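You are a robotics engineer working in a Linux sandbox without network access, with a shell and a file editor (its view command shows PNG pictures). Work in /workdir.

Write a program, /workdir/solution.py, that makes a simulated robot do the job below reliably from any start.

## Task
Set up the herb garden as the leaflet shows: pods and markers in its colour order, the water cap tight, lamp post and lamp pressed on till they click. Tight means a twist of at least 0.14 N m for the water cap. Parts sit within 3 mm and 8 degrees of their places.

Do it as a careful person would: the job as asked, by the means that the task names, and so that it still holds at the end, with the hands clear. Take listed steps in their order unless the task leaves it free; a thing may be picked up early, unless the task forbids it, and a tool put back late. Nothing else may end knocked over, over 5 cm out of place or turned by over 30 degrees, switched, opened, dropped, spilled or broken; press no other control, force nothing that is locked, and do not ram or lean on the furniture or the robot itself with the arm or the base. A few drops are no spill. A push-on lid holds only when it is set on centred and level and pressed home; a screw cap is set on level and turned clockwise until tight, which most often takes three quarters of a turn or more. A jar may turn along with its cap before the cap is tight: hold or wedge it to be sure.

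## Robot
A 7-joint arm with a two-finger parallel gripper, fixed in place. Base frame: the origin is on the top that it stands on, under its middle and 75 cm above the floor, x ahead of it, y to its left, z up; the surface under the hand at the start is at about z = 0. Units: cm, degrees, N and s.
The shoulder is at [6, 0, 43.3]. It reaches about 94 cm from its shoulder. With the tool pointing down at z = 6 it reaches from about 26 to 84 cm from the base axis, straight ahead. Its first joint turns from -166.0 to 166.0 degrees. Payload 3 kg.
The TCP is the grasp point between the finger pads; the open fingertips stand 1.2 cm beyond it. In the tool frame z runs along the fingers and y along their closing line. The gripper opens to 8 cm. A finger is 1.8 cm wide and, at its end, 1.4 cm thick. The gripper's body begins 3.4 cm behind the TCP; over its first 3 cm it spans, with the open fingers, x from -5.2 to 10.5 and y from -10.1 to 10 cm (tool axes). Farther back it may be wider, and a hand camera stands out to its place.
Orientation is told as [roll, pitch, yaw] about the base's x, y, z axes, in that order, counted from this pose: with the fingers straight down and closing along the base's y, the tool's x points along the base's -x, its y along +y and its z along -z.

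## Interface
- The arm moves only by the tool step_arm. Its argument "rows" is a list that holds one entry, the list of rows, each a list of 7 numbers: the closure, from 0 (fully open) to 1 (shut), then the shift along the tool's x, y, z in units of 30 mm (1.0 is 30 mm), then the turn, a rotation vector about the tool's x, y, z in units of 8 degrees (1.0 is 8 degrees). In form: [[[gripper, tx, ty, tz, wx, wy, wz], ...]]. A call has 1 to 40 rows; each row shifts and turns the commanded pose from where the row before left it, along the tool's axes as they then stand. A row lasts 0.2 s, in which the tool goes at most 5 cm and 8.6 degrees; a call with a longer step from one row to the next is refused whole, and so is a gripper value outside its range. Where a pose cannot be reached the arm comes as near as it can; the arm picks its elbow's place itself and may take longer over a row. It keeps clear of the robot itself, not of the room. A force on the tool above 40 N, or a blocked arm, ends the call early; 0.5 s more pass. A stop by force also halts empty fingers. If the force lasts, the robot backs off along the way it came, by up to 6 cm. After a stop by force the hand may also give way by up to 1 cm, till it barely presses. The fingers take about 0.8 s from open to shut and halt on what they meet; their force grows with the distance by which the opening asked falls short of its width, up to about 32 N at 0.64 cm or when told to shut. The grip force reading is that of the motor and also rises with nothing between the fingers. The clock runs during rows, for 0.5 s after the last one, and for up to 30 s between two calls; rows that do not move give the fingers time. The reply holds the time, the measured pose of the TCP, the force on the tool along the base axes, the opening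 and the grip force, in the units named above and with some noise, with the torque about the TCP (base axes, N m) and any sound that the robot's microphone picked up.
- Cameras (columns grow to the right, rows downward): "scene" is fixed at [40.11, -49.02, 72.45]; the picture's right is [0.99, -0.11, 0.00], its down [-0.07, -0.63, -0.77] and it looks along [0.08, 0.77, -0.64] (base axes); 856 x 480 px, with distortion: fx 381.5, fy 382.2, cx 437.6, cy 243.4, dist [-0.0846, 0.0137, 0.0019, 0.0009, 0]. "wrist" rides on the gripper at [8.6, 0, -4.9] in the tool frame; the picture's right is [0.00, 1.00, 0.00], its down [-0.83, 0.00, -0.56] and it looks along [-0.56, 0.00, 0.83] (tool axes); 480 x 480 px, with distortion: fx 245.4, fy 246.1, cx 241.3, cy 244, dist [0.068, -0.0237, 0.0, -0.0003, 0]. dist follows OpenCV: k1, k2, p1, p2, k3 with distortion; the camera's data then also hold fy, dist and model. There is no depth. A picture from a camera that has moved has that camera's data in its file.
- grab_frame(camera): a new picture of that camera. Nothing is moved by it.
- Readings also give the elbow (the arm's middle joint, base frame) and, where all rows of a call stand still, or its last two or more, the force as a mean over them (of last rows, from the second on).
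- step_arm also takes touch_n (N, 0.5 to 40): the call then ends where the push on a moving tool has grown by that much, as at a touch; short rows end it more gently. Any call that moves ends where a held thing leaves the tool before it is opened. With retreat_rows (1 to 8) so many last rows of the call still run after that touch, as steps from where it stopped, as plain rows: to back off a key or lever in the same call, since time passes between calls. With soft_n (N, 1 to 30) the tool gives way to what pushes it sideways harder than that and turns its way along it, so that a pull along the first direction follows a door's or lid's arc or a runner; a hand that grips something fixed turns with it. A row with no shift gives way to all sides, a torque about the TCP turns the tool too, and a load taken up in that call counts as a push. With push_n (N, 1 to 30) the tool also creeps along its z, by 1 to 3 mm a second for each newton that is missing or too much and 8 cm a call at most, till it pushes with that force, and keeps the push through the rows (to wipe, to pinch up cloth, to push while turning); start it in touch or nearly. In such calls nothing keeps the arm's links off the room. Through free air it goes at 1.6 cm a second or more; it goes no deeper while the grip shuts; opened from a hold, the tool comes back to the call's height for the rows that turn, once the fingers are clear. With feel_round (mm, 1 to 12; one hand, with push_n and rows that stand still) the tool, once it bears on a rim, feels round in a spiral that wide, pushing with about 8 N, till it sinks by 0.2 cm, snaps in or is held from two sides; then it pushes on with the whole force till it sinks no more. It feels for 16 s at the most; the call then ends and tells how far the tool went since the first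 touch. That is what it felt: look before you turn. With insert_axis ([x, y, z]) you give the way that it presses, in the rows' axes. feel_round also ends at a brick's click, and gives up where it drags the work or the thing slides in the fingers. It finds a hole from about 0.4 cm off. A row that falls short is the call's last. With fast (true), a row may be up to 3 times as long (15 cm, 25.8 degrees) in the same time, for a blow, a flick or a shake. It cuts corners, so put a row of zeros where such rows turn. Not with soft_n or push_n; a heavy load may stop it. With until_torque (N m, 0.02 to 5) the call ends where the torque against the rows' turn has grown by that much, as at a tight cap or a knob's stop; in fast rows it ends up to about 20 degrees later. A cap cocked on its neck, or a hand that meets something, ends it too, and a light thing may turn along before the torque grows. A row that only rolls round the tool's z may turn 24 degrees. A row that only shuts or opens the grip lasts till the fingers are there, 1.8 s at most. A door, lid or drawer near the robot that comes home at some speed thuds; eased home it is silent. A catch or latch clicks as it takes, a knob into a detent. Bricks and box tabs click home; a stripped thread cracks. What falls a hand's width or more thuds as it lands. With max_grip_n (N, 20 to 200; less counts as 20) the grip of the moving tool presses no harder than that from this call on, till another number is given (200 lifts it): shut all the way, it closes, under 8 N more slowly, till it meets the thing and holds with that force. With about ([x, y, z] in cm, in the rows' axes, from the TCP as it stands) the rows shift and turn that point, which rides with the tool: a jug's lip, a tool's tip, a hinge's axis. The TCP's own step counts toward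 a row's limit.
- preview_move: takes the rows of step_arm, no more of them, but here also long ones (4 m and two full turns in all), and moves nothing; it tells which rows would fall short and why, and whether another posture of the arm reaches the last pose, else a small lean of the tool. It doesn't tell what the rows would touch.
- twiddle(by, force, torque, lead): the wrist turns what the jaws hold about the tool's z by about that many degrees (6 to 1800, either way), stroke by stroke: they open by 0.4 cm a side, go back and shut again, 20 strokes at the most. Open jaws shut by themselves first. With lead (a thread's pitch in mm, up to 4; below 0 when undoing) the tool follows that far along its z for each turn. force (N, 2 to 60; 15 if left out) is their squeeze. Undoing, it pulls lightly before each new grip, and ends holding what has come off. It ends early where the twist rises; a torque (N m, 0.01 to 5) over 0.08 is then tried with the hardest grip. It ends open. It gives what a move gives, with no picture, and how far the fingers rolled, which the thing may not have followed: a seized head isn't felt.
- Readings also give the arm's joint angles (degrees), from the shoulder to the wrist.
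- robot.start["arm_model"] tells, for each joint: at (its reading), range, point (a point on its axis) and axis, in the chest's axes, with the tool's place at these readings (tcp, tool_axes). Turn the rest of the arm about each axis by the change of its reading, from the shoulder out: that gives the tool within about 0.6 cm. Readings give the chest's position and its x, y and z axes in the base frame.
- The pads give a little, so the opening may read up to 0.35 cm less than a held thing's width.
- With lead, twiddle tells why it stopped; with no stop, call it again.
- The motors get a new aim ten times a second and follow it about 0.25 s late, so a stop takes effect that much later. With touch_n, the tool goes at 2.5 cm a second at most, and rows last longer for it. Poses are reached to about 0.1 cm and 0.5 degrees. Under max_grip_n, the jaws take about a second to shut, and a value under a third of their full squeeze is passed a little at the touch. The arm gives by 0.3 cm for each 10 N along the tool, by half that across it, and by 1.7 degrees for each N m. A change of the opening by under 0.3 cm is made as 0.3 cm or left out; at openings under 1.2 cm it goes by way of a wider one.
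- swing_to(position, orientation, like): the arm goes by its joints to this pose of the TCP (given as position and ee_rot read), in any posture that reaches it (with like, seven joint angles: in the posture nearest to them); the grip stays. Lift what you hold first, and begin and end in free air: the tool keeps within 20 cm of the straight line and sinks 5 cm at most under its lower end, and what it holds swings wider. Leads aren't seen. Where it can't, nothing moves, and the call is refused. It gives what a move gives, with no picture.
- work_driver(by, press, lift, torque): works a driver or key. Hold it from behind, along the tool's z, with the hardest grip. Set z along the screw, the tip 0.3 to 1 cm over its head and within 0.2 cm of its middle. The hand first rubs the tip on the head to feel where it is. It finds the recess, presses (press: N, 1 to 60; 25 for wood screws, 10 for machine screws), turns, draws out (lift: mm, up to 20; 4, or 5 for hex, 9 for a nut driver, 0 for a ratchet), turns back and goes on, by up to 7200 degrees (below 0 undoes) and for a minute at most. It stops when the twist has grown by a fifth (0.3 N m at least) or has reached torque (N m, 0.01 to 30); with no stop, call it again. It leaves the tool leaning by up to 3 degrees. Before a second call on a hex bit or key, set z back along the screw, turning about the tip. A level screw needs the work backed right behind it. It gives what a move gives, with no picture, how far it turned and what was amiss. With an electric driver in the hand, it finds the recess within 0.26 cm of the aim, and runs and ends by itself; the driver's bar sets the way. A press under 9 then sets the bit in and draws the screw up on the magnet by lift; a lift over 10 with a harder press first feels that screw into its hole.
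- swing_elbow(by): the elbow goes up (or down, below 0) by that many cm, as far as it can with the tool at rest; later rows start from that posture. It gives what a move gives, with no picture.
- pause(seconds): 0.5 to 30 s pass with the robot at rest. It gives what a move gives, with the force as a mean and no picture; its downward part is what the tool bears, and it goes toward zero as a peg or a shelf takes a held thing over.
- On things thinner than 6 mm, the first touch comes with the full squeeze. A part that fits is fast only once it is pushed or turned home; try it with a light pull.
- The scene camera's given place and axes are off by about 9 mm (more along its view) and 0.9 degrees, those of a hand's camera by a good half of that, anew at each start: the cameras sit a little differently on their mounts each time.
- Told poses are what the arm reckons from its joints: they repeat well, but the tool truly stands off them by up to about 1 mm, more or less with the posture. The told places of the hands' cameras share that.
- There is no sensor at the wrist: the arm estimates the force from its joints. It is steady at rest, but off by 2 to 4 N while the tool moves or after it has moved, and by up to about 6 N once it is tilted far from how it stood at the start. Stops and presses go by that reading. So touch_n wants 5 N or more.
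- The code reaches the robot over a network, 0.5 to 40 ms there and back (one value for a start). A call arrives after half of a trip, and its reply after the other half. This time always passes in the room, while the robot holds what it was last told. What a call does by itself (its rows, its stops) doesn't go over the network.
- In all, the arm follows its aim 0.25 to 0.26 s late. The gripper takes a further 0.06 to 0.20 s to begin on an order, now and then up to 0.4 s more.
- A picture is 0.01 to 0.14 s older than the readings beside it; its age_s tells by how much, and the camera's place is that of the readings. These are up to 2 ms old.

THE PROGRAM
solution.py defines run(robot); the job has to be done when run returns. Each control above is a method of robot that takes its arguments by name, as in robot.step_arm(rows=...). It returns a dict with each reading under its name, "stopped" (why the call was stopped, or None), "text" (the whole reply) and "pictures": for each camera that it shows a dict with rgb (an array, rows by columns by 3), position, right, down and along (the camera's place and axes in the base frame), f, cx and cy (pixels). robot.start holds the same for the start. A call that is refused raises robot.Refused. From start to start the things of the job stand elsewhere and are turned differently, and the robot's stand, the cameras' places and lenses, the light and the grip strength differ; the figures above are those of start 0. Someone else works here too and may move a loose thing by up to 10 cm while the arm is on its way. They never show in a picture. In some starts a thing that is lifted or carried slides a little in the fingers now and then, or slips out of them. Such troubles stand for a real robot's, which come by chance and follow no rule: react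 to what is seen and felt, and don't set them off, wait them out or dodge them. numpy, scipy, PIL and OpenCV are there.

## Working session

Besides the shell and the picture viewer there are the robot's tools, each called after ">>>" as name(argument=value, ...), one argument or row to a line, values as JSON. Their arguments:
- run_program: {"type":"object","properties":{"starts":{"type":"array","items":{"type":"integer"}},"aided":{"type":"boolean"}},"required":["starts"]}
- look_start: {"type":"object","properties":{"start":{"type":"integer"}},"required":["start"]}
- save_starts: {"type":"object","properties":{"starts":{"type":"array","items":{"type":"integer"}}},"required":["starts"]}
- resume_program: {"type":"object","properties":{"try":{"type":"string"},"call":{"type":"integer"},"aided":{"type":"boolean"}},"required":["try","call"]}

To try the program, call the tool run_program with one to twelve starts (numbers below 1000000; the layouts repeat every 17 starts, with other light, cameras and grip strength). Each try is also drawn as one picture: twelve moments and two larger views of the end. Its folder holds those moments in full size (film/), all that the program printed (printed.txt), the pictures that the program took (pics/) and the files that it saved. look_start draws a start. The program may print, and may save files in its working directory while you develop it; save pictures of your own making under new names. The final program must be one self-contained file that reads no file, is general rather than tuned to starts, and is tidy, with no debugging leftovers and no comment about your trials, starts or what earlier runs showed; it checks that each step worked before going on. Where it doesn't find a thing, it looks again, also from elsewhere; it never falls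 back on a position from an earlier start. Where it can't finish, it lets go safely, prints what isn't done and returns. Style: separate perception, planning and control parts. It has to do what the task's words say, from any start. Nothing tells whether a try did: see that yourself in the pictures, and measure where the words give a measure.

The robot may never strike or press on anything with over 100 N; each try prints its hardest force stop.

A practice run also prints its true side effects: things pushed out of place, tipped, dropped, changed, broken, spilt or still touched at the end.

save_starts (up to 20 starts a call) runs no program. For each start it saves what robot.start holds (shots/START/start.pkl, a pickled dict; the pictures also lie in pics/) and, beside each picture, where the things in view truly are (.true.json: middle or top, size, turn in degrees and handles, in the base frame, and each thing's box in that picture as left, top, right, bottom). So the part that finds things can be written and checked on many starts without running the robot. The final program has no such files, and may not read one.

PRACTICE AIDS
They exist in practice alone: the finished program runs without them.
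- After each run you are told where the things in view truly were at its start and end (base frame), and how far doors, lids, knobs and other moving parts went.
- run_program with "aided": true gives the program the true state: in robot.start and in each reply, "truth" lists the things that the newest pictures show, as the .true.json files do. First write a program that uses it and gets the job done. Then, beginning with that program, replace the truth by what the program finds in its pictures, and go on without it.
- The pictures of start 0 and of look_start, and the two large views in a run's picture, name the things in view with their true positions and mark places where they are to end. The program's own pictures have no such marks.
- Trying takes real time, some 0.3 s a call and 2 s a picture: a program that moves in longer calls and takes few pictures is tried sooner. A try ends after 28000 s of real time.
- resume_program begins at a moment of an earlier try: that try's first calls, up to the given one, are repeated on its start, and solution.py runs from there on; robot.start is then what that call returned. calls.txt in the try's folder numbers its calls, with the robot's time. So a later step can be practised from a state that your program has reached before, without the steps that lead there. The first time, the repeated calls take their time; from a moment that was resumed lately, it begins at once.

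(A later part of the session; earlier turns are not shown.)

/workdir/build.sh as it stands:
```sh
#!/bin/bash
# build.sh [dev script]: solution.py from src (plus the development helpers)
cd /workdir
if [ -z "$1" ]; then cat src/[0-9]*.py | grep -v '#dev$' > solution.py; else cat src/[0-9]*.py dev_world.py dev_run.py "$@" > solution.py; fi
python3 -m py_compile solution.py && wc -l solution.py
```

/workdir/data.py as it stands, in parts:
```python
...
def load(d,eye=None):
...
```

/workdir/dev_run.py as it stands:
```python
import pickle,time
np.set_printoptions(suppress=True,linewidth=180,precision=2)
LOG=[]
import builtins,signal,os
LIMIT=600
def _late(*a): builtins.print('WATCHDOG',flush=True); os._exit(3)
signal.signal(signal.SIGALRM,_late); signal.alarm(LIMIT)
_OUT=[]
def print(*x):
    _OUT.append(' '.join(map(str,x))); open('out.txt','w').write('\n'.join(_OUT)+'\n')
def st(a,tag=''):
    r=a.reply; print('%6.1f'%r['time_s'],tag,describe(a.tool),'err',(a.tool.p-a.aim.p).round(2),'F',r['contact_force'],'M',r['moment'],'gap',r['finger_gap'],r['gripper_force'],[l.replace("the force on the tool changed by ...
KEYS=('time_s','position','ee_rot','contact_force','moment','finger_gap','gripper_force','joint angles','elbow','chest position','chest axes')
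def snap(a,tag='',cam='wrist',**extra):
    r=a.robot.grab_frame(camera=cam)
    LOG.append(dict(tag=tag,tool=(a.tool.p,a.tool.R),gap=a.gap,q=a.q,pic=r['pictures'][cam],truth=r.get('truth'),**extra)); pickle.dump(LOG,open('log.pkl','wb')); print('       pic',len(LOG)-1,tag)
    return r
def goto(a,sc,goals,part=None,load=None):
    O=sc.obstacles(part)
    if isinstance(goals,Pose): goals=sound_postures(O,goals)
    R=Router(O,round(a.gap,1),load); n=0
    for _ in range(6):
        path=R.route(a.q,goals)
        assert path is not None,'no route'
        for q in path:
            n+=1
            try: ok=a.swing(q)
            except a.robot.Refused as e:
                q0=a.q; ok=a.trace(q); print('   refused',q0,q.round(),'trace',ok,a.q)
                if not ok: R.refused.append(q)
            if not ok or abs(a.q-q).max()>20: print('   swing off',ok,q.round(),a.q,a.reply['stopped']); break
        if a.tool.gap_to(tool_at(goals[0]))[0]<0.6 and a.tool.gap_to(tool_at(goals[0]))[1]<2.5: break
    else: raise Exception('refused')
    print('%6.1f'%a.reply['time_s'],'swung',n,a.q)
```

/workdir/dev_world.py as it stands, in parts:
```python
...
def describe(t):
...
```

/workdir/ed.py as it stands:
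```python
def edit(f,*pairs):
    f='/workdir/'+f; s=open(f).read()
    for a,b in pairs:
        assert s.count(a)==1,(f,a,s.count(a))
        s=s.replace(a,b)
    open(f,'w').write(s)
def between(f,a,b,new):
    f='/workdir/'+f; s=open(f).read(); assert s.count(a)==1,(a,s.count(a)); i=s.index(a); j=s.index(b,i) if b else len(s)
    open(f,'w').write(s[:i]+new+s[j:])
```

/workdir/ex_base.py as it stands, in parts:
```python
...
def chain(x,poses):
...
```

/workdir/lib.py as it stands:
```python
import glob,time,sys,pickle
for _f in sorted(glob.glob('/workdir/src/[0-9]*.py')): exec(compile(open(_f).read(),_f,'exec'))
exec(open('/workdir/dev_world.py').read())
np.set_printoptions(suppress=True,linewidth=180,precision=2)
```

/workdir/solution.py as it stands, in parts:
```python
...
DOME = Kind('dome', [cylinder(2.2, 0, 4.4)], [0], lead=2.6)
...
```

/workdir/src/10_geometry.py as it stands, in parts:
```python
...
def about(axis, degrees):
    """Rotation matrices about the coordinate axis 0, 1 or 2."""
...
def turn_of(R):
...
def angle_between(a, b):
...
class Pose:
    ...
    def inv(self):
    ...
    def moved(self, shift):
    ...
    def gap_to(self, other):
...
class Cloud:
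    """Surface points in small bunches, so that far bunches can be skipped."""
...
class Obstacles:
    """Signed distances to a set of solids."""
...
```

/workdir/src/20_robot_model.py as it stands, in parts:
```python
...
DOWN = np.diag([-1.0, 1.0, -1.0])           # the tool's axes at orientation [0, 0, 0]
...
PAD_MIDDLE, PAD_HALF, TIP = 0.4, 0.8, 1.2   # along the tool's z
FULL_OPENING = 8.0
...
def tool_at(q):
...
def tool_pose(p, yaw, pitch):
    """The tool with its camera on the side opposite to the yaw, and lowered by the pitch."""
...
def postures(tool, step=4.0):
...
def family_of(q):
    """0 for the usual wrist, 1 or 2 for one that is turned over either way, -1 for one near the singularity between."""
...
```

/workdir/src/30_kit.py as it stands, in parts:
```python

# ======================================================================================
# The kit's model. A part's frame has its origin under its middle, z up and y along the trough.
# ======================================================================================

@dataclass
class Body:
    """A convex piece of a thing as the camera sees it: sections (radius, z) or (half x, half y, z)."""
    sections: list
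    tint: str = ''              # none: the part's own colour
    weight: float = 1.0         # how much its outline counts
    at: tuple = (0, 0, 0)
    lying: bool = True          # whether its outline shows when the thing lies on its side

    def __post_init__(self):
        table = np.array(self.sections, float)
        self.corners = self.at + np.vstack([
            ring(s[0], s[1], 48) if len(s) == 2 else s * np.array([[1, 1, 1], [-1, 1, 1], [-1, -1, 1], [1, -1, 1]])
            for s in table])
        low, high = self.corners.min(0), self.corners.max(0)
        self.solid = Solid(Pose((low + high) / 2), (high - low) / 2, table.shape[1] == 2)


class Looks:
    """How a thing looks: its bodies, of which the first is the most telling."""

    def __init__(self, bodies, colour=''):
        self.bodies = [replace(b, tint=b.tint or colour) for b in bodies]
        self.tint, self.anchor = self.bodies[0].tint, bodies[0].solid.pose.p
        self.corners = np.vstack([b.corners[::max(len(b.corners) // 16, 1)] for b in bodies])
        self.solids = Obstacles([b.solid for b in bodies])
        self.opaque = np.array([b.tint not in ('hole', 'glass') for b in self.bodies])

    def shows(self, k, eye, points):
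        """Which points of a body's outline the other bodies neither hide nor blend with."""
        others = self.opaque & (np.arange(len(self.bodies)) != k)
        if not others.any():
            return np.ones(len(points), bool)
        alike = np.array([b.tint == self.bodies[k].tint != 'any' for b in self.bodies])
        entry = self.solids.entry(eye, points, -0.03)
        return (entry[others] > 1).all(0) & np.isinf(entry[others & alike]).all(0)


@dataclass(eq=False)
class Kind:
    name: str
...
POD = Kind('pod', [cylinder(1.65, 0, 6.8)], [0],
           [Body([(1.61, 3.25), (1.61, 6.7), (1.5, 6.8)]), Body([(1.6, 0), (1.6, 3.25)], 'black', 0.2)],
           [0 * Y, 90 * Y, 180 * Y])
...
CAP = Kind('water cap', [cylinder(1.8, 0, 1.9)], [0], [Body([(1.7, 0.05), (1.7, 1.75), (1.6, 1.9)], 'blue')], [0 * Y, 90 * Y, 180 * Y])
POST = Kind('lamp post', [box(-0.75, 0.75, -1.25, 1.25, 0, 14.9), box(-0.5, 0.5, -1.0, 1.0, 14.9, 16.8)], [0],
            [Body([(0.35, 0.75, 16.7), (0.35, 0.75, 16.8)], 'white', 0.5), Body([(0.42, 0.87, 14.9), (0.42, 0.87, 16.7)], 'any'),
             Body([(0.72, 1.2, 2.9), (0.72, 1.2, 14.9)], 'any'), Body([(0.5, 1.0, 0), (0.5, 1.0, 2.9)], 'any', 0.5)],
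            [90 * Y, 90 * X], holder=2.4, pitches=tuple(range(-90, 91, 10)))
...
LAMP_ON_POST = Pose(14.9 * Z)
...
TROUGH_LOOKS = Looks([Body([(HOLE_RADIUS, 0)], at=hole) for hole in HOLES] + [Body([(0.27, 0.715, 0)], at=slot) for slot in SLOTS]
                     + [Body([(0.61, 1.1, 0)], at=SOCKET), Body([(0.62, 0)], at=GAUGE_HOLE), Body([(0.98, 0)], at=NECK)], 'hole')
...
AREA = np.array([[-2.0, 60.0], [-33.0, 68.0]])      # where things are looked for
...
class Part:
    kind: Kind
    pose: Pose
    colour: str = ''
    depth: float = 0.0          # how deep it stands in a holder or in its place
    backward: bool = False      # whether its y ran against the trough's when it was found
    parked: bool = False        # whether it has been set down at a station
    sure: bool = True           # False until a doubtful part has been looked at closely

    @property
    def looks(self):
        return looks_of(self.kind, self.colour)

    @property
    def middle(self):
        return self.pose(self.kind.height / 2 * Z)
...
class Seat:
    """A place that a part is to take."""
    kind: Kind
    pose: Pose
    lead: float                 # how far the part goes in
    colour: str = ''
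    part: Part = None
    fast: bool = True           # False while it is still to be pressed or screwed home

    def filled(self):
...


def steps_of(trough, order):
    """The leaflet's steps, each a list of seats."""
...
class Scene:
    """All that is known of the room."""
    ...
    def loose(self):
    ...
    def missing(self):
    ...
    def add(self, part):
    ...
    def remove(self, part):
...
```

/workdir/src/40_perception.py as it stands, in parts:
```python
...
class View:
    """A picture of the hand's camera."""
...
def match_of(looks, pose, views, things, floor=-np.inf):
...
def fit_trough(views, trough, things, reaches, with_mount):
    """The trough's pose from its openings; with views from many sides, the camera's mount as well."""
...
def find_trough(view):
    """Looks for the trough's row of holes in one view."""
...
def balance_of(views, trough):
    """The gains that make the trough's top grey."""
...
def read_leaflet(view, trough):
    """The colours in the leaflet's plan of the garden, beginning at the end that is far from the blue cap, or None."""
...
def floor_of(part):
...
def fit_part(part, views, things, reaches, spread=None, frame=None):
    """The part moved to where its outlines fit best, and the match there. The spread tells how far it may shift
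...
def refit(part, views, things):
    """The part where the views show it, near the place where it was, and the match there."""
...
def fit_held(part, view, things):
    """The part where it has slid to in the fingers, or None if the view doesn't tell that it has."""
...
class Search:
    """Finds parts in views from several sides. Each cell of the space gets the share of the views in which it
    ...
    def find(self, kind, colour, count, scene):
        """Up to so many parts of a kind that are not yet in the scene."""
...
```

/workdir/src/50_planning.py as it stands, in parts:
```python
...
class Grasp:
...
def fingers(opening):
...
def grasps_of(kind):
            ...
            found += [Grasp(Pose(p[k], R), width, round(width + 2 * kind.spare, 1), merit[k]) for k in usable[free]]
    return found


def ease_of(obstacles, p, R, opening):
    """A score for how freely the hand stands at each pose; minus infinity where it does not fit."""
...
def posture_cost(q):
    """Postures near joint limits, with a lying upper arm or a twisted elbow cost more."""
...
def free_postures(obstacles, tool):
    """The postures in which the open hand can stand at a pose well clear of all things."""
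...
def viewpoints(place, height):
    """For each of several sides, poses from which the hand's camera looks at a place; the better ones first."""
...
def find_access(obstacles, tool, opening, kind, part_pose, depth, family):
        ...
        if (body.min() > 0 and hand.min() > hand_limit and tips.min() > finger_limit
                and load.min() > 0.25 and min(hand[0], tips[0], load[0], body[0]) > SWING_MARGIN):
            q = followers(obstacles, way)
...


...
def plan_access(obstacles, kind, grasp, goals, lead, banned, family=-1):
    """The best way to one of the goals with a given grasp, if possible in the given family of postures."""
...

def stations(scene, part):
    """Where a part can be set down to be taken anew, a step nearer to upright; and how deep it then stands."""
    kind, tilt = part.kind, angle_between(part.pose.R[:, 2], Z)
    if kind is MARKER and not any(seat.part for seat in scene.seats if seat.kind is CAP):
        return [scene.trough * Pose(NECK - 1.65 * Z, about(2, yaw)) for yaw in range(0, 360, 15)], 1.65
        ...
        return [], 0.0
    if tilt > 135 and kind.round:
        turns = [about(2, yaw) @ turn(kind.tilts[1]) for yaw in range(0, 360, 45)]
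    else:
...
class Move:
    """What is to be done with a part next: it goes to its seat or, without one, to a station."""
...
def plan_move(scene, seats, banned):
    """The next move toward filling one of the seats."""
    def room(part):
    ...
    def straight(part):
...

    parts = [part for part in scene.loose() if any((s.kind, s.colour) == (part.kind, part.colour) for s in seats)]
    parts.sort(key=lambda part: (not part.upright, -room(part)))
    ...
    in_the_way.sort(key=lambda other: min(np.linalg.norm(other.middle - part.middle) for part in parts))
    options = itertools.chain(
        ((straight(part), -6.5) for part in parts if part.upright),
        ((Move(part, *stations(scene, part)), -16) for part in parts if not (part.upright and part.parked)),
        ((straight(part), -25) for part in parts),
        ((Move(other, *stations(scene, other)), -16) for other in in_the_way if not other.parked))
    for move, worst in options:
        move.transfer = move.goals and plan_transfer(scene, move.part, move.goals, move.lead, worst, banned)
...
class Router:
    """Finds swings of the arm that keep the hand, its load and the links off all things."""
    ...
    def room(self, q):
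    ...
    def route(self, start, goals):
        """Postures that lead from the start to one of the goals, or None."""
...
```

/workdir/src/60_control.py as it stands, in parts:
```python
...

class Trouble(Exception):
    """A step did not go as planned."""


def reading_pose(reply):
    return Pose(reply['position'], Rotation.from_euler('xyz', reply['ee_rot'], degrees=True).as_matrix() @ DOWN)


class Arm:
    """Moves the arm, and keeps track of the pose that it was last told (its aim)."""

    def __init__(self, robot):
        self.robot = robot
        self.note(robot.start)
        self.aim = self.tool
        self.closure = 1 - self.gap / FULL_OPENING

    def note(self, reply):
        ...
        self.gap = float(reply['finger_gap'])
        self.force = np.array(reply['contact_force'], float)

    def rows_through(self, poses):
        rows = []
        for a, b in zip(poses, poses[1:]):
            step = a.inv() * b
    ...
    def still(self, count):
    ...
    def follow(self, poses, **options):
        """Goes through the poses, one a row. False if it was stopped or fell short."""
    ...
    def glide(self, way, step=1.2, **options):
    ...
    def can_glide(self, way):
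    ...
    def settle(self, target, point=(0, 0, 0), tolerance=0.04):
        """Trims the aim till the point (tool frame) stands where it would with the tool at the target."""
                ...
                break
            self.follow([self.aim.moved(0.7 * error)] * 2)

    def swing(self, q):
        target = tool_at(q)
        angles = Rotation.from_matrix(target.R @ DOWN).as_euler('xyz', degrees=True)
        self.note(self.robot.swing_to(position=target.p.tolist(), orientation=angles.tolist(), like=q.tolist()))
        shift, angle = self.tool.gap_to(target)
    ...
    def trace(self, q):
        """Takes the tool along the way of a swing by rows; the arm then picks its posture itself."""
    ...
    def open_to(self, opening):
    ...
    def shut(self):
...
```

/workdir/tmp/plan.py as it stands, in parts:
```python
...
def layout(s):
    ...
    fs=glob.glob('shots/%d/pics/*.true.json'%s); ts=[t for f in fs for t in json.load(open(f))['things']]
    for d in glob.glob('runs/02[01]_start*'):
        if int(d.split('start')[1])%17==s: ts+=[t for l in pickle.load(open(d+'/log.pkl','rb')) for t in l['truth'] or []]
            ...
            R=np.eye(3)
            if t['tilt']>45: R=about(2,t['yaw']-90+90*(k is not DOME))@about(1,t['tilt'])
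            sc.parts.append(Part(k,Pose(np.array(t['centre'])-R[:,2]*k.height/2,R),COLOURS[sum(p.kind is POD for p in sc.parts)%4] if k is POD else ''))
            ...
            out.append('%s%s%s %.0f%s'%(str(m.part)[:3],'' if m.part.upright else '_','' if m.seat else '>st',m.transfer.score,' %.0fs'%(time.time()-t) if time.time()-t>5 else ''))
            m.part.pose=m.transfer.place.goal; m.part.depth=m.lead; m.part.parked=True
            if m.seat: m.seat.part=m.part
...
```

```bash
cd /workdir; python3 - <<'E'
exec(open('/workdir/ed.py').read())
edit('src/50_planning.py',("and load.min() > 0.25 and","and load.min() > np.clip(load[-1] - 0.05, -0.3, 0.25) and"))
edit('tmp/plan.py',("R=about(2,t['yaw']-90+90*(k is not DOME))@about(1,t['tilt'])","R=about(2,(t['yaw']-90)%180+180 if k is DOME else (t['yaw'])%180+90)@about(1,t['tilt'])"))
E
(S="6 13 9 11" B=3 timeout 550 python3 -c "exec(open('tmp/plan.py').read())" > tmp/o1.txt 2>&1 &  S="4 10 15" B=3 timeout 550 python3 -c "exec(open('tmp/plan.py').read())" > tmp/o2.txt 2>&1; V=1 S=1 A=3 B=4 timeout 200 python3 -c "exec(open('tmp/plan.py').read())" >> tmp/o2.txt; wait); cat tmp/o1.txt tmp/o2.txt | cut -c1-200
```

```text
6 50s net -1, net -1, net -1, NOPLAN net pot, yel -1 9s, gre -1 7s, red -1 8s, NOPLAN pod, dom 1, dom 0 5s, dom 0, dom_>st -4, dom 0
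Traceback (most recent call last):
  File "<string>", line 1, in <module>
    exec(open('tmp/plan.py').read())
    ~~~~^^^^^^^^^^^^^^^^^^^^^^^^^^^^
  File "<string>", line 27, in <module>
  File "<string>", line 7, in layout
FileNotFoundError: [Errno 2] No such file or directory: 'runs/020_start13/log.pkl'
4 61s net -1, net -1, net -1, net -1 5s, yel -1 8s, red -1 8s, gre -1 7s, pur -1 8s, dom 0, dom 0 6s, dom 0, dom_>st -1, dom 0
10 50s net -1, net -1, net -1, net_>st -1, net -1, gre -1, red -1 5s, yel -1 5s, pur -1 7s, dom 1, dom 1, dom -0, dom -0 6s
15 57s net -1, net -1, net -1, net_>st -0, net -1, gre -1 6s, pur -1 8s, red -1 6s, yel -1 7s, dom 1, dom 0, dom 0 5s, dom 0
      option yellow marker seat 1 -6.0
yellow marker score -6.04 merit -1.16 width 3.46
    pick p=[ 18.21 -10.91   5.6 ] yaw 152 pitch -12 roll 0 hand 0.86 tips 0.35 body 2.80 leg [0.  0.  5.5] 15 [ -17.   23.  -31.  158. -150.  -15.  -49.]
    place p=[31.51 15.99 11.35] yaw 152 pitch -12 roll 0 hand 3.00 tips 1.19 body 13.27 leg [0.  0.  2.7] 5 [  23.   24.   -2.  137. -159.  -28.   29.]
      option green marker seat 1 None
      option red marker seat 1 None
      option purple marker seat 1 None
      option green marker station 24 -8.1
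green marker score -8.08 merit -1.71 width 3.59
    pick p=[18.56 -6.01  5.  ] yaw 160 pitch -20 roll 0 hand 0.59 tips 0.17 body 1.25 leg [ 2.2 -1.1  4.9] 14 [  -4.   31.  -27.  151. -152.  -23.  -37.]
    place p=[33.46  0.71 12.05] yaw 55 pitch -20 roll 0 hand 3.00 tips 1.11 body 8.79 leg [0.  0.  5.3] 17 [ -77.   15.   49.  158. -139.  -13.   56.]
      option green marker seat 1 0.1
green marker score 0.15 merit 1.09 width 0.60
    pick p=[33.8   1.2  12.65] yaw -15 pitch -8 roll 0 hand 3.00 tips 1.24 body 7.14 leg [0.  0.  5.3] 2 [ -14.    6.   25.  153.  158.  -16. -133.]
    place p=[31.3  30.5  11.35] yaw 90 pitch -8 roll 0 hand 3.00 tips 1.24 body 21.02 leg [0.  0.  5.4] 9 [  18.   26.   36.  129.  157.  -26. -199.]
      option purple marker seat 1 None
      option red marker seat 1 None
      option purple marker station 24 -9.8
purple marker score -9.76 merit -3.08 width 3.53
    pick p=[18.6  -1.07  5.4 ] yaw 156 pitch -40 roll 0 hand 0.62 tips 0.23 body 2.50 leg [ 1.7 -0.8  5.2] 1 [-123.   75.   64.  164.  -75.   88. -121.]
    place p=[34.19  0.67 12.45] yaw 126 pitch -40 roll 0 hand 3.00 tips 1.19 body 14.09 leg [0.  0.  5.4] 63 [  34.    4.  -45.  157.   34.   58. -166.]
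      option purple marker seat 1 0.4
purple marker score 0.37 merit 1.13 width 3.60
    pick p=[33.71  1.25 12.25] yaw -30 pitch -4 roll 0 hand 3.00 tips 1.24 body 8.77 leg [0.  0.  5.4] 6 [ -32.   11.   45.  151.  149.  -21. -109.]
    place p=[31.2   8.9  10.95] yaw -0 pitch -4 roll 0 hand 3.00 tips 0.89 body 6.50 leg [0.  0.  5.4] 6 [ -12.   11.   43.  154.  146.  -17. -118.]
      option red marker seat 1 -4.7
red marker score -4.72 merit -0.67 width 3.60
    pick p=[18.7  4.2  6. ] yaw -0 pitch 48 roll 0 hand 0.91 tips 1.63 body 0.12 leg [2.3 0.8 4.9] 49 [-90.  76.  64. 158. -65.  90.  59.]
    place p=[32.   23.3  11.75] yaw -0 pitch 48 roll 0 hand 2.10 tips 1.48 body 21.96 leg [0.  0.  5.4] 47 [ 74.  25. -43. 135.  37.  78.   2.]
1 28s yel -6 7s, gre>st -8 9s, gre 0, pur>st -10 7s, pur 0, red -5
```

```bash
cd /workdir; python3 - <<'E'
exec(open('/workdir/ed.py').read())
edit('src/30_kit.py',("    parked: bool = False        # whether it has been set down at a station\n","    parkings: int = 0           # how often it has been set down at a station\n"))
edit('src/50_planning.py',
("""    return found


def ease_of""","""    for side, rise in itertools.product((90, -90), (0.0, 0.5)) if kind is POD else ():
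        end_to_end = Pose((PAD_MIDDLE + rise, 0, kind.height / 2), about(0, side) @ about(1, 90) @ DOWN)
        found.append(Grasp(end_to_end, kind.height, FULL_OPENING, -2 - rise))
    return found


def ease_of"""),
('''def stations(scene, part):
    """Where a part can be set down to be taken anew, a step nearer to upright; and how deep it then stands."""
    kind, tilt = part.kind, angle_between(part.pose.R[:, 2], Z)
''','''def stations(scene, part, lying):
    """Where a part can be set down, upright or lying, to be taken anew; and how deep it then stands."""
    kind = part.kind
'''),
("    if tilt > 135 and kind.round:\n","    if lying:\n"),
("""    options = itertools.chain(
        ((straight(part), -6.5) for part in parts if part.upright),
        ((Move(part, *stations(scene, part)), -16) for part in parts if not (part.upright and part.parked)),
        ((straight(part), -25) for part in parts),
        ((Move(other, *stations(scene, other)), -16) for other in in_the_way if not other.parked))
""","""    fresh = [other for other in in_the_way if not other.parkings]
    options = itertools.chain(
        ((straight(part), -6.5) for part in parts if part.upright),
        (parking(part, part.pose.R[2, 2] < -0.7) for part in parts if part.parkings < (1 if part.upright else 6)),
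        ((straight(part), -25) for part in parts),
        (parking(other, lying) for other in fresh for lying in (False, True)),
        (parking(part, True) for part in parts if part.kind.round and not part.parkings))
"""),
("""    parts = [part for part in scene.loose() if any(""","""    def parking(part, lying):
        return Move(part, *stations(scene, part, lying)), -16

    parts = [part for part in scene.loose() if any("""))
edit('tmp/plan.py',("m.part.parked=True","m.part.parkings+=1"),("glob.glob('runs/02[01]_start*')","glob.glob('runs/021_start*')+['runs/020_start6','runs/020_start11']"))
E
(S="6 13" B=2 timeout 550 python3 -c "exec(open('tmp/plan.py').read())" > tmp/o1.txt 2>&1 &  S="9 11" B=3 timeout 550 python3 -c "exec(open('tmp/plan.py').read())" > tmp/o2.txt 2>&1; wait); cat tmp/o1.txt tmp/o2.txt | cut -c1-300
```

```text
6 46s net -1, net -1, net -1, pur_>st -4, net_>st -1, net -1, yel -1 9s, gre -1 8s, red -1 9s, pur_>st -2, pur -1 7s
13 37s net -1, net -1, net -1, net -1, pur -1 8s, gre -1, yel -1 6s, red_>st -1, red -1 6s
9 66s net -1, net -1, net -1, net_>st -4, net -1 6s, pur -1 9s, gre -1 8s, red -1 10s, yel -1 6s, dom -0, dom 1, dom 0, dom 0 6s
11 61s net -1, net -1, net -1, net_>st -1, net -1, gre -2 7s, red -1 6s, yel -1 7s, pur -1 8s, dom 1, dom -0, dom 0, dom_>st -1, dom 0
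```

```bash
cd /workdir; python3 - <<'E'
exec(open('/workdir/ed.py').read())
edit('src/60_control.py',
('''    """A step did not go as planned."""
''','''    """A step did not go as planned."""


class NoWay(Trouble):
    """The arm does not get to a pose of the tool."""

    def __init__(self, pose):
        super().__init__(f'no way to {pose.p.round(1)}')
        self.pose = pose


class Slip(Trouble):
    """A part has left the fingers."""
'''),
("""        self.robot = robot
        self.note(robot.start)
""","""        self.robot = robot
        self.clicks = 0
        self.note(robot.start)
"""),
("""        self.force = np.array(reply['contact_force'], float)
""","""        self.force = np.array(reply['contact_force'], float)
        heard = ' '.join(line for line in reply['text'].splitlines() if line.startswith('heard'))
        self.clicks += 'snap' in heard or 'click' in heard
        tell_reply(self) #dev
"""),
("""            self.follow([self.aim.moved(0.7 * error)] * 2)
""","""            self.follow([self.aim.moved(0.7 * error)] * 2)

    def rest(self):
        \"\"\"Takes over the pose in which a call that moves by itself has left the tool.\"\"\"
        self.aim = self.tool
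"""),
)
s=open('src/60_control.py').read()
s+='''

@dataclass
class Hold:
    """A part in the fingers."""
    part: Part
    pose: Pose                  # of the part, in the tool's frame
    grasp: Grasp
    gap: float


class Pilot:
    """Takes the hand through the room and does the single motions of the job."""

    def __init__(self, arm, scene):
        self.arm, self.scene = arm, scene
        self.hold = None
        self.way_out = []       # back to free air, while the hand is down among the things

    def held_part(self):
        return replace(self.hold.part, pose=self.arm.tool * self.hold.pose, depth=0.0)

    def check_hold(self):
        if self.hold and self.arm.gap < min(0.5 * self.hold.gap, 0.35):
            part, self.hold = self.hold.part, None
            raise Slip(f'the {part} slipped out of the fingers')

    def swing(self, router, q):
        try:
            return self.arm.swing(q)
        except self.arm.robot.Refused:
            print('      refused', self.arm.q, q) #dev
            router.refused.append(q)
            return self.arm.trace(q)

    def travel(self, goals):
        """Swings the arm to one of the postures, which are all of one pose of the tool."""
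        arm, target = self.arm, tool_at(goals[0])
        load = self.hold and Cloud(self.hold.pose(self.hold.part.kind.cloud.points.reshape(-1, 3)))
        router = Router(self.scene.obstacles(), round(arm.gap, 1), load)
        for _ in range(6):
            if router.room(arm.q[None])[0] < 0.4:
                arm.glide([arm.aim.moved(3 * Z)], 0.6, touch_n=8)
            for q in router.route(arm.q, goals) or []:
                arrived = self.swing(router, q)
                self.check_hold()
                if not arrived or abs(arm.q - q).max() > 20:
                    break
            else:
                if arm.tool.gap_to(target)[0] > 0.6:
                    break
            shift, angle = arm.tool.gap_to(target)
            if shift < 0.6 and angle < 2.5:
                return
        raise NoWay(target)

    def approach(self, access, opening=None):
        """Goes to the start of an access, and makes sure that the arm can follow it from there."""
        if opening is not None:
            self.arm.open_to(min(opening, self.arm.gap))
        try:
            self.travel(access.postures)
        except NoWay:
            raise NoWay(access.way[-1]) from None
        if not self.arm.can_glide(access.way[1:]):
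            raise NoWay(access.way[-1])
        if opening is not None:
            self.arm.open_to(opening)

    def creep(self, target, step, touch=7):
        """Moves to a pose unless it touches something first."""
        arrived = self.arm.glide([target], step, touch_n=touch)
        self.check_hold()
        return arrived

    def descend(self, way, point=(0, 0, 0)):
        """From free air to the pose just clear of the part."""
        self.way_out = [way[0]]
        if not self.creep(way[1], 0.6, 8):
            raise Trouble('the hand met something on its way down')
        self.way_out = [way[1], way[0]]
        self.arm.settle(way[1], point)

    def withdraw(self):
        way, self.way_out = self.way_out, []
        for pose, step in zip(way[::-1][:1] if len(way) == 1 else way, (0.3, 0.9)):
            if pose is way[-1] or pose.p[2] > self.arm.aim.p[2]:
                self.arm.glide([pose], step)
                self.check_hold()

    def reach(self, tool):
        """The last bit of the way, straight down."""
        self.arm.settle(tool.moved((self.way_out[0].p - tool.p)[2] * Z))
        if not self.creep(self.arm.aim.moved((tool.p - self.arm.tool.p)[2] * Z), 0.2, 6):
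            raise Trouble('the fingers met something on their way down')

    def grip(self, part, grasp):
        """Shuts the fingers on a part; they centre it between them."""
        self.arm.shut()
        if abs(self.arm.gap - grasp.width + 0.1) > 0.4:
            gap = self.arm.gap
            self.arm.open_to(grasp.opening)
            raise Trouble(f'the fingers closed to {gap:.1f} cm on the {part}')
        pose = self.arm.tool.inv() * part.pose
        pose.p[1] = grasp.pose.inv().p[1]
        self.hold = Hold(part, pose, replace(grasp, pose=pose.inv()), self.arm.gap)

    def height_over(self, goal):
        return self.held_part().pose.p[2] - goal.p[2]

    def lower(self, goal, lead):
        """Lowers the held part till it bears, slowly where it enters and where it ends. Returns how high it stayed."""
        heights = [self.height_over(goal)]
        while heights[-1] > -0.7:
            h = heights[-1]
            heights.append(h - (0.3 if h > lead + 0.9 else 0.25 if 0.6 < h < lead - 1.5 else 0.12))
        self.arm.follow([self.arm.aim.moved((h - heights[0]) * Z) for h in heights[1:]], touch_n=6)
        self.check_hold()
        return self.height_over(goal)

    def feel_in(self, goal, width):
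        """Feels round for the opening that the held part goes into. Returns how high it stayed."""
        self.arm.run(self.arm.still(3), push_n=8, feel_round=width, insert_axis=(self.arm.aim.R.T @ -Z).tolist())
        self.arm.rest()
        self.check_hold()
        return self.height_over(goal)

    def let_go(self):
        """Opens the fingers; returns the part where it then is."""
        part, opening = self.held_part(), self.hold.grasp.opening
        self.hold = None
        self.arm.open_to(opening)
        if self.way_out:
            self.way_out[0] = self.arm.aim.moved(max((self.way_out[0].p - self.arm.aim.p)[2], 2.0) * Z)
        return part

    def press(self, depth):
        """Presses down with the fingertips, harder and harder, till it clicks."""
        arm, clicks, unloaded = self.arm, self.arm.clicks, self.arm.force[2]
        if self.creep(arm.aim.moved(-(depth + 0.8) * Z), 0.12, 5):
            raise Trouble('there was nothing to press on')
        start = arm.tool.p[2]
        for _ in range(40):
            if arm.clicks > clicks or arm.force[2] - unloaded > 33 or arm.reply['stopped'] and arm.force[2] > 20:
                break
            if start - arm.tool.p[2] > 2.5:
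                raise Trouble('the part gave way under the fingers')
            rows = arm.rows_through([arm.aim, arm.aim.moved(-0.12 * Z)])
            arm.aim = arm.aim.moved(-0.12 * Z)
            arm.run(rows)
        return arm.clicks > clicks

    def screw(self):
        """Turns the cap between the fingers till it is tight. Returns how far it was turned, or 0 if it stayed loose."""
        turned = 0.0
        for _ in range(4):
            self.arm.note(self.arm.robot.twiddle(by=540, force=25, torque=CAP_TORQUE, lead=3))
            self.arm.rest()
            self.arm.closure = 1 - self.arm.gap / FULL_OPENING
            turned += abs(float(self.arm.reply.get('fingers rolled', 0)))
            if self.arm.reply['stopped']:
                return turned if 'torque asked' in self.arm.reply['stopped'] else 0.0
        return 0.0
'''
s=s.replace("class Trouble(Exception):","CAP_TORQUE = 0.2            # N m; tight is 0.14\n\n\nclass Trouble(Exception):")
s=s.replace("zip(way[::-1][:1] if len(way) == 1 else way, (0.3, 0.9))","zip(way, (0.3, 0.9))")
open('src/60_control.py','w').write(s)
open('src/70_job.py','w').write('''

# ======================================================================================
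# The job
# ======================================================================================

# Poses of the tool (place, yaw, pitch) to look for the trough from; and, counted from it, to look at all things from.
FIRST_LOOKS = [((38, 15, 30), 0, 30), ((38, -8, 30), 0, 30), ((38, 38, 30), 0, 30), ((46, 15, 36), 0, 20), ((34, 15, 36), 60, 25)]
SURVEY = [((2, 2, 18), -60, 25), ((4, -13, 13), 0, 15), ((-4, -34, 17), 0, 30), ((8, -34, 17), 15, 30), ((2, -20, 17), 60, 30),
          ((0, 2, 24), 30, 10), ((-10, 15, 17), 90, 15), ((-10, 22, 17), 30, 30), ((-10, 29, 17), 0, 30), ((-4, 36, 17), -15, 30)]
GONE = 0.25         # a part in plain view that matches worse than this is not where it was
MOST_TURNS, MOST_TROUBLES = 150, 30


class Lookout:
    """Takes the hand's camera to where it is needed, and keeps the scene true to what it shows."""

    def __init__(self, pilot):
        self.pilot, self.arm, self.scene = pilot, pilot.arm, pilot.scene
        self.eye = Eye()
        self.doubts = []        # places where the scene may be wrong
        self.rounds = 0

    def look(self):
        picture = self.arm.robot.grab_frame(camera='wrist')['pictures']['wrist']
        log_picture(self, picture) #dev
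        return View(self.eye, picture, self.arm.tool, self.arm.gap)

    def look_from(self, poses):
        """A view from the first of the poses that the arm gets to, in a list; empty if there is none."""
        obstacles = self.scene.obstacles()
        for goals in itertools.islice(filter(len, (free_postures(obstacles, pose) for pose in poses)), 2):
            try:
                self.pilot.travel(goals)
            except NoWay:
                continue
            self.arm.open_to(FULL_OPENING)
            return [self.look()]
        return []

    def look_round(self, place, height, count=3):
        views = []
        for poses in viewpoints(place, height):
            views += self.look_from(poses) if len(views) < count else []
        return views

    def tour(self):
        """Views of the whole work space; each tour takes them from somewhat other places."""
        aside = 4 * (self.rounds > 0) * about(2, 140 * self.rounds) @ X
        self.rounds += 1
        return [view for p, yaw, pitch in SURVEY
                for view in self.look_from(tool_pose(self.scene.trough.p + p + aside + rise * Z, yaw, pitch) for rise in (0, 6, 12))]

    def survey(self):
        """Finds the trough, learns how the camera sits, reads the leaflet and finds the parts."""
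        scene, views = self.scene, []
        for p, yaw, pitch in FIRST_LOOKS:
            views = self.look_from([tool_pose(p, yaw, pitch)])
            scene.trough = views and find_trough(views[0])
            if scene.trough:
                break
        else:
            raise Trouble('the trough was not found')
        scene.unseen = 19.0
        views += self.tour()
        scene.trough = fit_trough(views, scene.trough, Obstacles([]), (1.2, 0.8, 0.5, 0.3, 0.2, 0.1, 0.1), True)
        print('   trough', scene.trough.p, turn_of(scene.trough.R), 'mount', self.eye.mount.p, turn_of(self.eye.mount.R), match_of(TROUGH_LOOKS, scene.trough, views, Obstacles([]))) #dev
        if match_of(TROUGH_LOOKS, scene.trough, views, Obstacles([])).share < 0.6:
            raise Trouble('the views of the trough do not agree')
        self.eye.balance = balance_of(views, scene.trough)
        order = next(filter(None, (read_leaflet(view, scene.trough) for view in self.leaflet_views(views))), None)
        if not order:
            raise Trouble('the leaflet could not be read')
        scene.steps = steps_of(scene.trough, order)
        for view in views:
            view.tints.clear()
        self.take_stock(views, AREA)
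        if scene.missing():
            scene.unseen = 19.0
            self.take_stock(views + self.tour(), AREA)

    def leaflet_views(self, views):
        yield from views
        for y, x in itertools.product((-13, 0, 13), (5, 0)):
            yield from self.look_from([tool_pose(self.scene.trough((x, y, 14)), 0, 15)])

    def take_stock(self, views, area):
        """Drops the parts that are not where they were, and looks for all that are missing."""
        scene = self.scene
        scene.unseen = 0.0
        for part in list(scene.parts):
            if self.is_gone(part, views):
                scene.remove(part)
        search = scene.missing() and Search(views, area)
        for kind, colour, count in scene.missing():
            count -= sum(self.claim(seat, views) for seat in scene.seats if (seat.kind, seat.colour) == (kind, colour) and not seat.part)
            for part in search.find(kind, colour, count, scene) if count > 0 else []:
                scene.add(part)
                print('      found', part, part.middle, 'axis', part.pose.R[:, 2], 'yaw %.0f' % turn_of(part.pose.R)[2], part.depth, part.sure) #dev
        print('   missing', [(k.name, c, n) for k, c, n in scene.missing()]) #dev

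    def claim(self, seat, views):
        """Whether the views show a part in the seat; it is then taken into the scene."""
        if not seat.tried:
            return False
        part, match = fit_part(seat.filled(), views, self.scene.obstacles(), FINE, (0.2, 0.2, 0.3, 0, 0, 0))
        print('      claim', part, part.pose.p - seat.pose.p, match) #dev
        if match.share > 0.45 and np.linalg.norm(part.pose.p - seat.pose.p) < 0.5:
            seat.part = seat.filled()
            self.scene.parts.append(seat.part)
        return seat.part is not None

    def is_gone(self, part, views):
        _, match = fit_part(part, views, self.scene.obstacles(part), FINE[1:])
        if match.visible > 2 * PLAIN and match.share < 0.4: print('      weak', part, part.middle, match) #dev
        return match.visible > 2 * PLAIN and match.share < GONE and not match.views

    def lose(self, part, why):
        self.scene.remove(part)
        self.doubts.append(part.middle)
        raise Trouble(f'the {part} {why}')

    def study(self, place):
        """Looks closely at a place from several sides and puts the scene right there."""
        views = self.look_round(place, 21)
        for part in self.scene.loose():
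            if not part.sure and np.linalg.norm(part.middle - place) < 7:
                self.scene.remove(part)
        known = list(self.scene.parts)
        self.take_stock(views, np.clip(place[:2, None] + [-20, 20], AREA[:, :1], AREA[:, 1:]))
        for part in self.scene.parts:
            part.sure |= part not in known and np.linalg.norm(part.middle - place) < 7

    def check_round(self, part, view):
        """Makes sure that the loose things round a part are still where they were."""
        for other in self.scene.loose():
            if other is not part and np.linalg.norm(other.middle - part.middle) < 20 and self.is_gone(other, [view]):
                self.lose(other, 'is no longer where it was')

    def locate(self, part, views):
        """Updates the pose of a part from close views, of which the last is new. Returns the change."""
        things = self.scene.obstacles(part)
        fitted, match = refit(part, views, things)
        latest = match_of(part.looks, fitted.pose, views[-1:], things, floor_of(part))
        print('      locate', part, fitted.middle - part.middle, turn_of(fitted.pose.R @ part.pose.R.T), '%.2f %.0f / %.2f %.0f' % (match.share, match.visible, latest.share, latest.visible)) #dev
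        if latest.visible > PLAIN and latest.share < GONE:
            self.lose(part, 'is no longer where it was')
        if match.visible < PLAIN or match.share < 0.45:
            return Pose()
        change, (shift, angle) = fitted.pose * part.pose.inv(), part.pose.gap_to(fitted.pose)
        part.pose = fitted.pose
        if shift > 0.7 or angle > 8:
            raise Trouble(f'the {part} stands otherwise than thought')
        return change

    def check_held(self):
        """Whether the held part has slid in the fingers; if so the hold is put right."""
        hold = self.pilot.hold
        slid = fit_held(self.pilot.held_part(), self.look(), self.scene.obstacles())
        if slid:
            hold.pose = self.arm.tool.inv() * slid.pose
            hold.grasp = replace(hold.grasp, pose=hold.pose.inv())
        return bool(slid)

    def check_seated(self, seat):
        """Makes sure that a part that has been let go is in its seat."""
        part, match = fit_part(seat.part, [self.look()], self.scene.obstacles(seat.part), FINE, (0.3, 0.3, 0.1, 0, 0, 0))
        print('      seated', part, part.pose.p - seat.pose.p, '%.2f %.0f' % (match.share, match.visible)) #dev
        if match.visible > PLAIN and match.share < GONE:
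            self.lose(seat.part, 'is not seen in its place')

    def measure_post(self, post):
        """The pose of the mounted post, with its lean."""
        views = self.look_round(post.pose(15 * Z), 15, 2)
        fitted, match = fit_part(post, views, self.scene.obstacles(post), FINE, (0.1, 0.1, 0.05, 0.7, 0.7, 1.5), Pose(post.pose(post.depth * Z)))
        print('      post top', fitted.pose(16.8 * Z), 'was', post.pose(16.8 * Z), turn_of(fitted.pose.R), match) #dev
        return fitted.pose if match.share > 0.45 else post.pose

    def inspect(self):
        """Whether all parts are seen in their seats."""
        views = [view for y in (-11, 9) for view in self.look_round(self.scene.trough((-2, y, 3)), 24, 1)]
        for seat in self.scene.seats:
            print('      inspect', seat.part, (lambda f: (f[0].pose.p - seat.pose.p, '%.2f %.0f' % (f[1].share, f[1].visible)))(fit_part(seat.part, views, self.scene.obstacles(seat.part), FINE, (0.3, 0.3, 0.3, 0, 0, 0)))) #dev
            if self.is_gone(seat.part, views):
                self.lose(seat.part, 'is not seen in its place')
        return True


class Gardener:
    """Does the leaflet's steps in their order, and gets over what goes wrong on the way."""

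    def __init__(self, robot):
        self.arm, self.scene = Arm(robot), Scene()
        self.pilot = Pilot(self.arm, self.scene)
        self.lookout = Lookout(self.pilot)
        self.banned = []        # poses of the tool that did not work
        self.finished = False

    def work(self):
        troubles = 0
        for _ in range(MOST_TURNS):
            try:
                self.advance()
            except (Trouble, self.arm.robot.Refused) as trouble:
                print(f'{self.arm.reply["time_s"]:.0f} s: {trouble}')
                troubles += 1
                if isinstance(trouble, NoWay):
                    self.banned.append(trouble.pose)
                if isinstance(trouble, Slip):
                    self.lookout.doubts.append(np.r_[self.arm.tool.p[:2], 4.0])
            if self.finished or troubles > MOST_TROUBLES:
                break

    def advance(self):
        """Does the next thing that is due."""
        scene = self.scene
        step = next((step for step in scene.steps if not all(seat.part and seat.fast for seat in step)), [])
        seats = [seat for seat in step if not seat.part]
        wanted = [part for part in scene.loose() if any((s.kind, s.colour) == (part.kind, part.colour) for s in seats)]
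        unsure = [part for part in wanted if not part.sure]
        if self.pilot.way_out:
            self.pilot.withdraw()
        elif self.pilot.hold:
            self.put_down()
        elif not scene.steps:
            self.lookout.survey()
        elif self.lookout.doubts:
            self.lookout.study(self.lookout.doubts.pop())
        elif not step:
            self.finished = self.lookout.inspect()
        elif not seats:
            self.fasten(step[0])
        elif len(wanted) < len(seats):
            self.lookout.take_stock(self.lookout.tour(), AREA)
            if any(kind is seats[0].kind for kind, _, _ in scene.missing()):
                raise Trouble(f'a {seats[0].kind.name} is not to be seen')
        elif unsure and len(unsure) == len(wanted) or any(not part.upright and part.middle[2] > 6 for part in unsure):
            self.lookout.study(unsure[0].middle)
        else:
            move = plan_move(scene, seats, self.banned)
            if not move:
                for part in wanted:
                    part.sure = False
                raise Trouble(f'no way was found to take a {seats[0].kind.name}')
            tell_move(self, move) #dev
            if not move.part.sure:
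                return self.lookout.study(move.part.middle)
            self.take(move.part, move.transfer)
            self.bring(move)

    def reach_for(self, part, access, opening):
        """Brings the open fingers down to a part, looking at it on the way."""
        pilot, lookout = self.pilot, self.lookout
        part.pose = access.goal
        pilot.approach(access, opening)
        views = [lookout.look()]
        change = lookout.locate(part, views)
        lookout.check_round(part, views[0])
        way = [access.way[0]] + [change * pose for pose in access.way[1:]]
        try:
            pilot.descend(way)
            change = lookout.locate(part, views + [lookout.look()])
            pilot.reach(change * way[2])
        except Trouble:
            self.banned.append(way[2])
            raise

    def take(self, part, transfer):
        self.reach_for(part, transfer.pick, transfer.grasp.opening)
        try:
            self.pilot.grip(part, transfer.grasp)
        except Trouble as trouble:
            self.lookout.lose(part, f'was missed: {trouble}')
        self.scene.remove(part)
        self.pilot.withdraw()

    def access_to(self, goals, lead):
        hold = self.pilot.hold
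        return plan_access(self.scene.obstacles(), hold.part.kind, hold.grasp, goals, lead, self.banned, family_of(self.arm.q))

    def carry_over(self, access):
        """Carries the held part to just above its goal. False if it has slid so far that the way has to be planned anew."""
        pilot = self.pilot
        pilot.approach(access)
        self.lookout.check_held()
        change = access.goal * pilot.hold.pose.inv() * access.way[2].inv()
        if np.linalg.norm(turn_of(change.R)) > 3:
            return False
        pilot.descend([access.way[0]] + [change * pose for pose in access.way[1:]], pilot.hold.pose.p)
        return True

    def insert(self, goal, lead):
        """Lowers the held part into its place; False if it stays on top."""
        pilot = self.pilot
        height = pilot.lower(goal, lead)
        print('      lowered %.2f of %.2f' % (height, lead)) #dev
        if lead and height > 0.3:
            height = pilot.feel_in(goal, 5)
            print('      felt %.2f' % height, 'off', pilot.held_part().pose.p - goal.p) #dev
        return not lead or height < max(0.35, (0.2 if pilot.hold.part.kind is DOME else 0.45) * lead)

    def bring(self, move):
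        """Takes the held part to its goal and lets it go there."""
        pilot, access, clicks = self.pilot, move.transfer.place, self.arm.clicks
        for _ in range(4):
            try:
                if access and self.carry_over(access):
                    if move.seat:
                        move.seat.tried = True
                    if self.insert(access.goal, move.lead):
                        break
                    self.banned.append(access.way[2])
                    pilot.withdraw()
            except NoWay as trouble:
                self.banned.append(trouble.pose)
            access = self.access_to(move.goals, move.lead)
        else:
            raise Trouble(f'the {move.part} did not go in')
        part = self.leave(access.goal, move.lead)
        if move.seat:
            move.seat.part = part
            move.seat.fast |= part.kind is not CAP and self.arm.clicks > clicks
        pilot.withdraw()
        if move.seat:
            self.lookout.check_seated(move.seat)

    def leave(self, goal, lead):
        """Lets the held part go, and takes it into the scene."""
        part = self.pilot.let_go()
        part = replace(part, pose=goal, depth=lead, parkings=part.parkings + 1, sure=bool(lead) or part.upright and part.kind is not DOME)
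        self.scene.parts.append(part)
        return part

    def put_down(self):
        """Sets the held part down on a free spot or at a station."""
        part = self.pilot.held_part()
        for lying in (not part.upright, part.upright):
            goals, lead = stations(self.scene, part, lying)
            access = goals and self.access_to(goals, lead)
            if access and self.carry_over(access):
                self.insert(access.goal, lead)
                self.leave(access.goal, lead).sure = bool(lead)
                return
        raise Trouble(f'there is no place to put the {part} down')

    def fasten(self, seat):
        """Screws the cap tight, or presses the post or the lamp on till it clicks."""
        part, kind = seat.part, seat.kind
        if kind is CAP:
            grasp = Grasp(Pose((kind.height + 0.15) * Z, DOWN), 3.6, 5.0)
            goals = [part.pose]
        else:
            grasp = Grasp(Pose((kind.height + TIP) * Z, DOWN), 0.0, 0.0)
            goals = [part.pose * Pose(R=about(2, yaw)) for yaw in (0, 90, 180, 270)]
        access = plan_access(self.scene.obstacles(part), kind, grasp, goals, 0.0, self.banned)
        if not access:
            raise Trouble(f'no way was found to the top of the {part}')
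        tell_access(self, access) #dev
        if kind is CAP:
            self.reach_for(part, access, grasp.opening)
            turned = self.pilot.screw()
            print('      turned', turned) #dev
            seat.fast = turned > 0
            self.arm.open_to(grasp.opening + 0.5)
        else:
            self.pilot.approach(access, grasp.opening)
            self.pilot.descend(access.way)
            seat.fast = self.pilot.press(2.0)
        self.pilot.withdraw()
        if not seat.fast:
            raise Trouble(f'the {part} is not fast yet')
        self.lookout.check_seated(seat)
        if kind is POST:
            part.pose = self.lookout.measure_post(part)
            self.scene.steps[-1][0].pose = part.pose * LAMP_ON_POST

    def finish(self):
        """Lets go of what is still held, takes the hand clear and tells what is not done."""
        for _ in range(4):
            try:
                if self.pilot.way_out:
                    self.pilot.withdraw()
                elif self.pilot.hold:
                    self.put_down()
            except (Trouble, self.arm.robot.Refused) as trouble:
                print(trouble)
        undone = [seat for seat in self.scene.seats if not (seat.part and seat.fast)]
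        if self.finished:
            print('The herb garden is set up.')
        elif not self.scene.steps:
            print('Not done: nothing has been set up.')
        else:
            print('Not done:', ', '.join(str(seat.filled()) for seat in undone) or 'the last check')


def run(robot):
    gardener = Gardener(robot)
    gardener.work()
    gardener.finish()
''')
edit('src/30_kit.py',("    fast: bool = True           # False","    tried: bool = False\n    fast: bool = True           # False"))
open('dev_run.py','w').write('''import pickle,time
np.set_printoptions(suppress=True,linewidth=200,precision=2)
import builtins,signal,os,re,sys,traceback
LIMIT=3300
def _late(*a): builtins.print('WATCHDOG',flush=True); os._exit(3)
signal.signal(signal.SIGALRM,_late); signal.alarm(LIMIT)
_T0=time.time(); _NOW=[0,0,0]
def print(*x):
    s=re.sub(r'(\\d\\.\\d\\d)\\d+',r'\\1',' '.join(map(str,x)).replace('np.float64','').replace('np.float32',''))
    open('out.txt','a').write(s+'\\n')
    if not s.startswith(' '): builtins.print(s)
KEYS=('time_s','position','ee_rot','contact_force','moment','finger_gap','gripper_force','joint angles','elbow','chest position','chest axes','mean force')
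def tell_reply(a):
    r=a.reply; _NOW[0]=r['time_s']; _NOW[2]+=1
    x=[l.replace("the force on the tool changed by as much as was asked; the commanded pose now lies on the row's line, as far along as the tool got",'TOUCH').replace('; the commanded pose is now the measured one','') for l in r['text'].split('\\n') if l.split(':')[0] not in KEYS and not l.startswith('joints allow')]
    if x and r is not a.robot.start: print('        %.1f'%r['time_s'],a.tool.p,'F',r['contact_force'],'gap',r['finger_gap'],x)
def log_picture(lo,pic):
    a=lo.arm; h=lo.pilot.hold; tag=sys._getframe(2).f_code.co_name
    if tag=='look_from': tag=sys._getframe(3).f_code.co_name
    P=lambda t:(t.p,t.R)
    e=dict(tag=tag,t=_NOW[0],tool=P(a.tool),gap=a.gap,q=a.q,pic=dict(pic,rgb=cv2.imencode('.png',pic['rgb'])[1]),mount=P(lo.eye.mount),balance=lo.eye.balance,
           trough=lo.scene.trough and P(lo.scene.trough),parts=[(p.kind.name,p.colour,p.depth,p.pose.p,p.pose.R) for p in lo.scene.parts],holders=[(s.pose.p,s.pose.R,s.half) for s in lo.scene.holders],
           held=h and (h.part.kind.name,h.part.colour,h.pose.p,h.pose.R))
    pickle.dump(e,open('log.pk','ab')); print('        pic',_NOW[1],tag,'%.1f'%_NOW[0]); _NOW[1]+=1
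def tell_access(g,a): print('     access',describe(a.way[-1]),'leg',(a.way[0].p-a.way[1].p).round(1),a.postures[posture_cost(a.postures).argmin()].round())
def tell_move(g,m):
    print('  == %.0f s (real %.0f)'%(_NOW[0],time.time()-_T0),m.part,m.part.middle,'seat' if m.seat else 'station','score %.1f width %.2f'%(m.transfer.score,m.transfer.grasp.width))
    tell_access(g,m.transfer.pick); tell_access(g,m.transfer.place)
_run=run
def run(robot):
    try: _run(robot)
    except Exception: print(traceback.format_exc())
    print('end %.0f s, real %.0f s'%(_NOW[0],time.time()-_T0))
''')
open('ex/none.py','w').write('')
E
./build.sh ex/none.py; grep -n "fingers rolled" -r runs/019*/calls.txt | head -2; python3 - <<'E'
import pickle
s=pickle.load(open('/workdir/shots/0/start.pkl','rb')); print(s.keys()); print(s['text'][:300]); print(s['pictures']['wrist'].keys())
E
```

```text
2311 solution.py
dict_keys(['stopped', 'text', 'time_s', 'position', 'ee_rot', 'contact_force', 'moment', 'finger_gap', 'gripper_force', 'joint angles', 'elbow', 'chest position', 'chest axes', 'pictures', 'arm_model'])
time_s: 0.0
position: [40.9, 36.41, 31.48]
ee_rot: [0.0, 0.0, 0.0]
contact_force: [0.0, 0.0, 0.0]
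moment: [0.0, 0.0, 0.0]
finger_gap: 8.0
gripper_force: 0.0
joint angles: [45.5, 2.0, 0.7, 134.9, 0.0, 43.1, 46.3]
elbow: [12.49, 6.71, 74.6]
chest position: [0.0, 0.0, 43.31]
chest axes: [[1.0, 0.0, 0.0
dict_keys(['position', 'right', 'down', 'along', 'f', 'cx', 'cy', 'fy', 'dist', 'model', 'age_s', 'rgb'])
```

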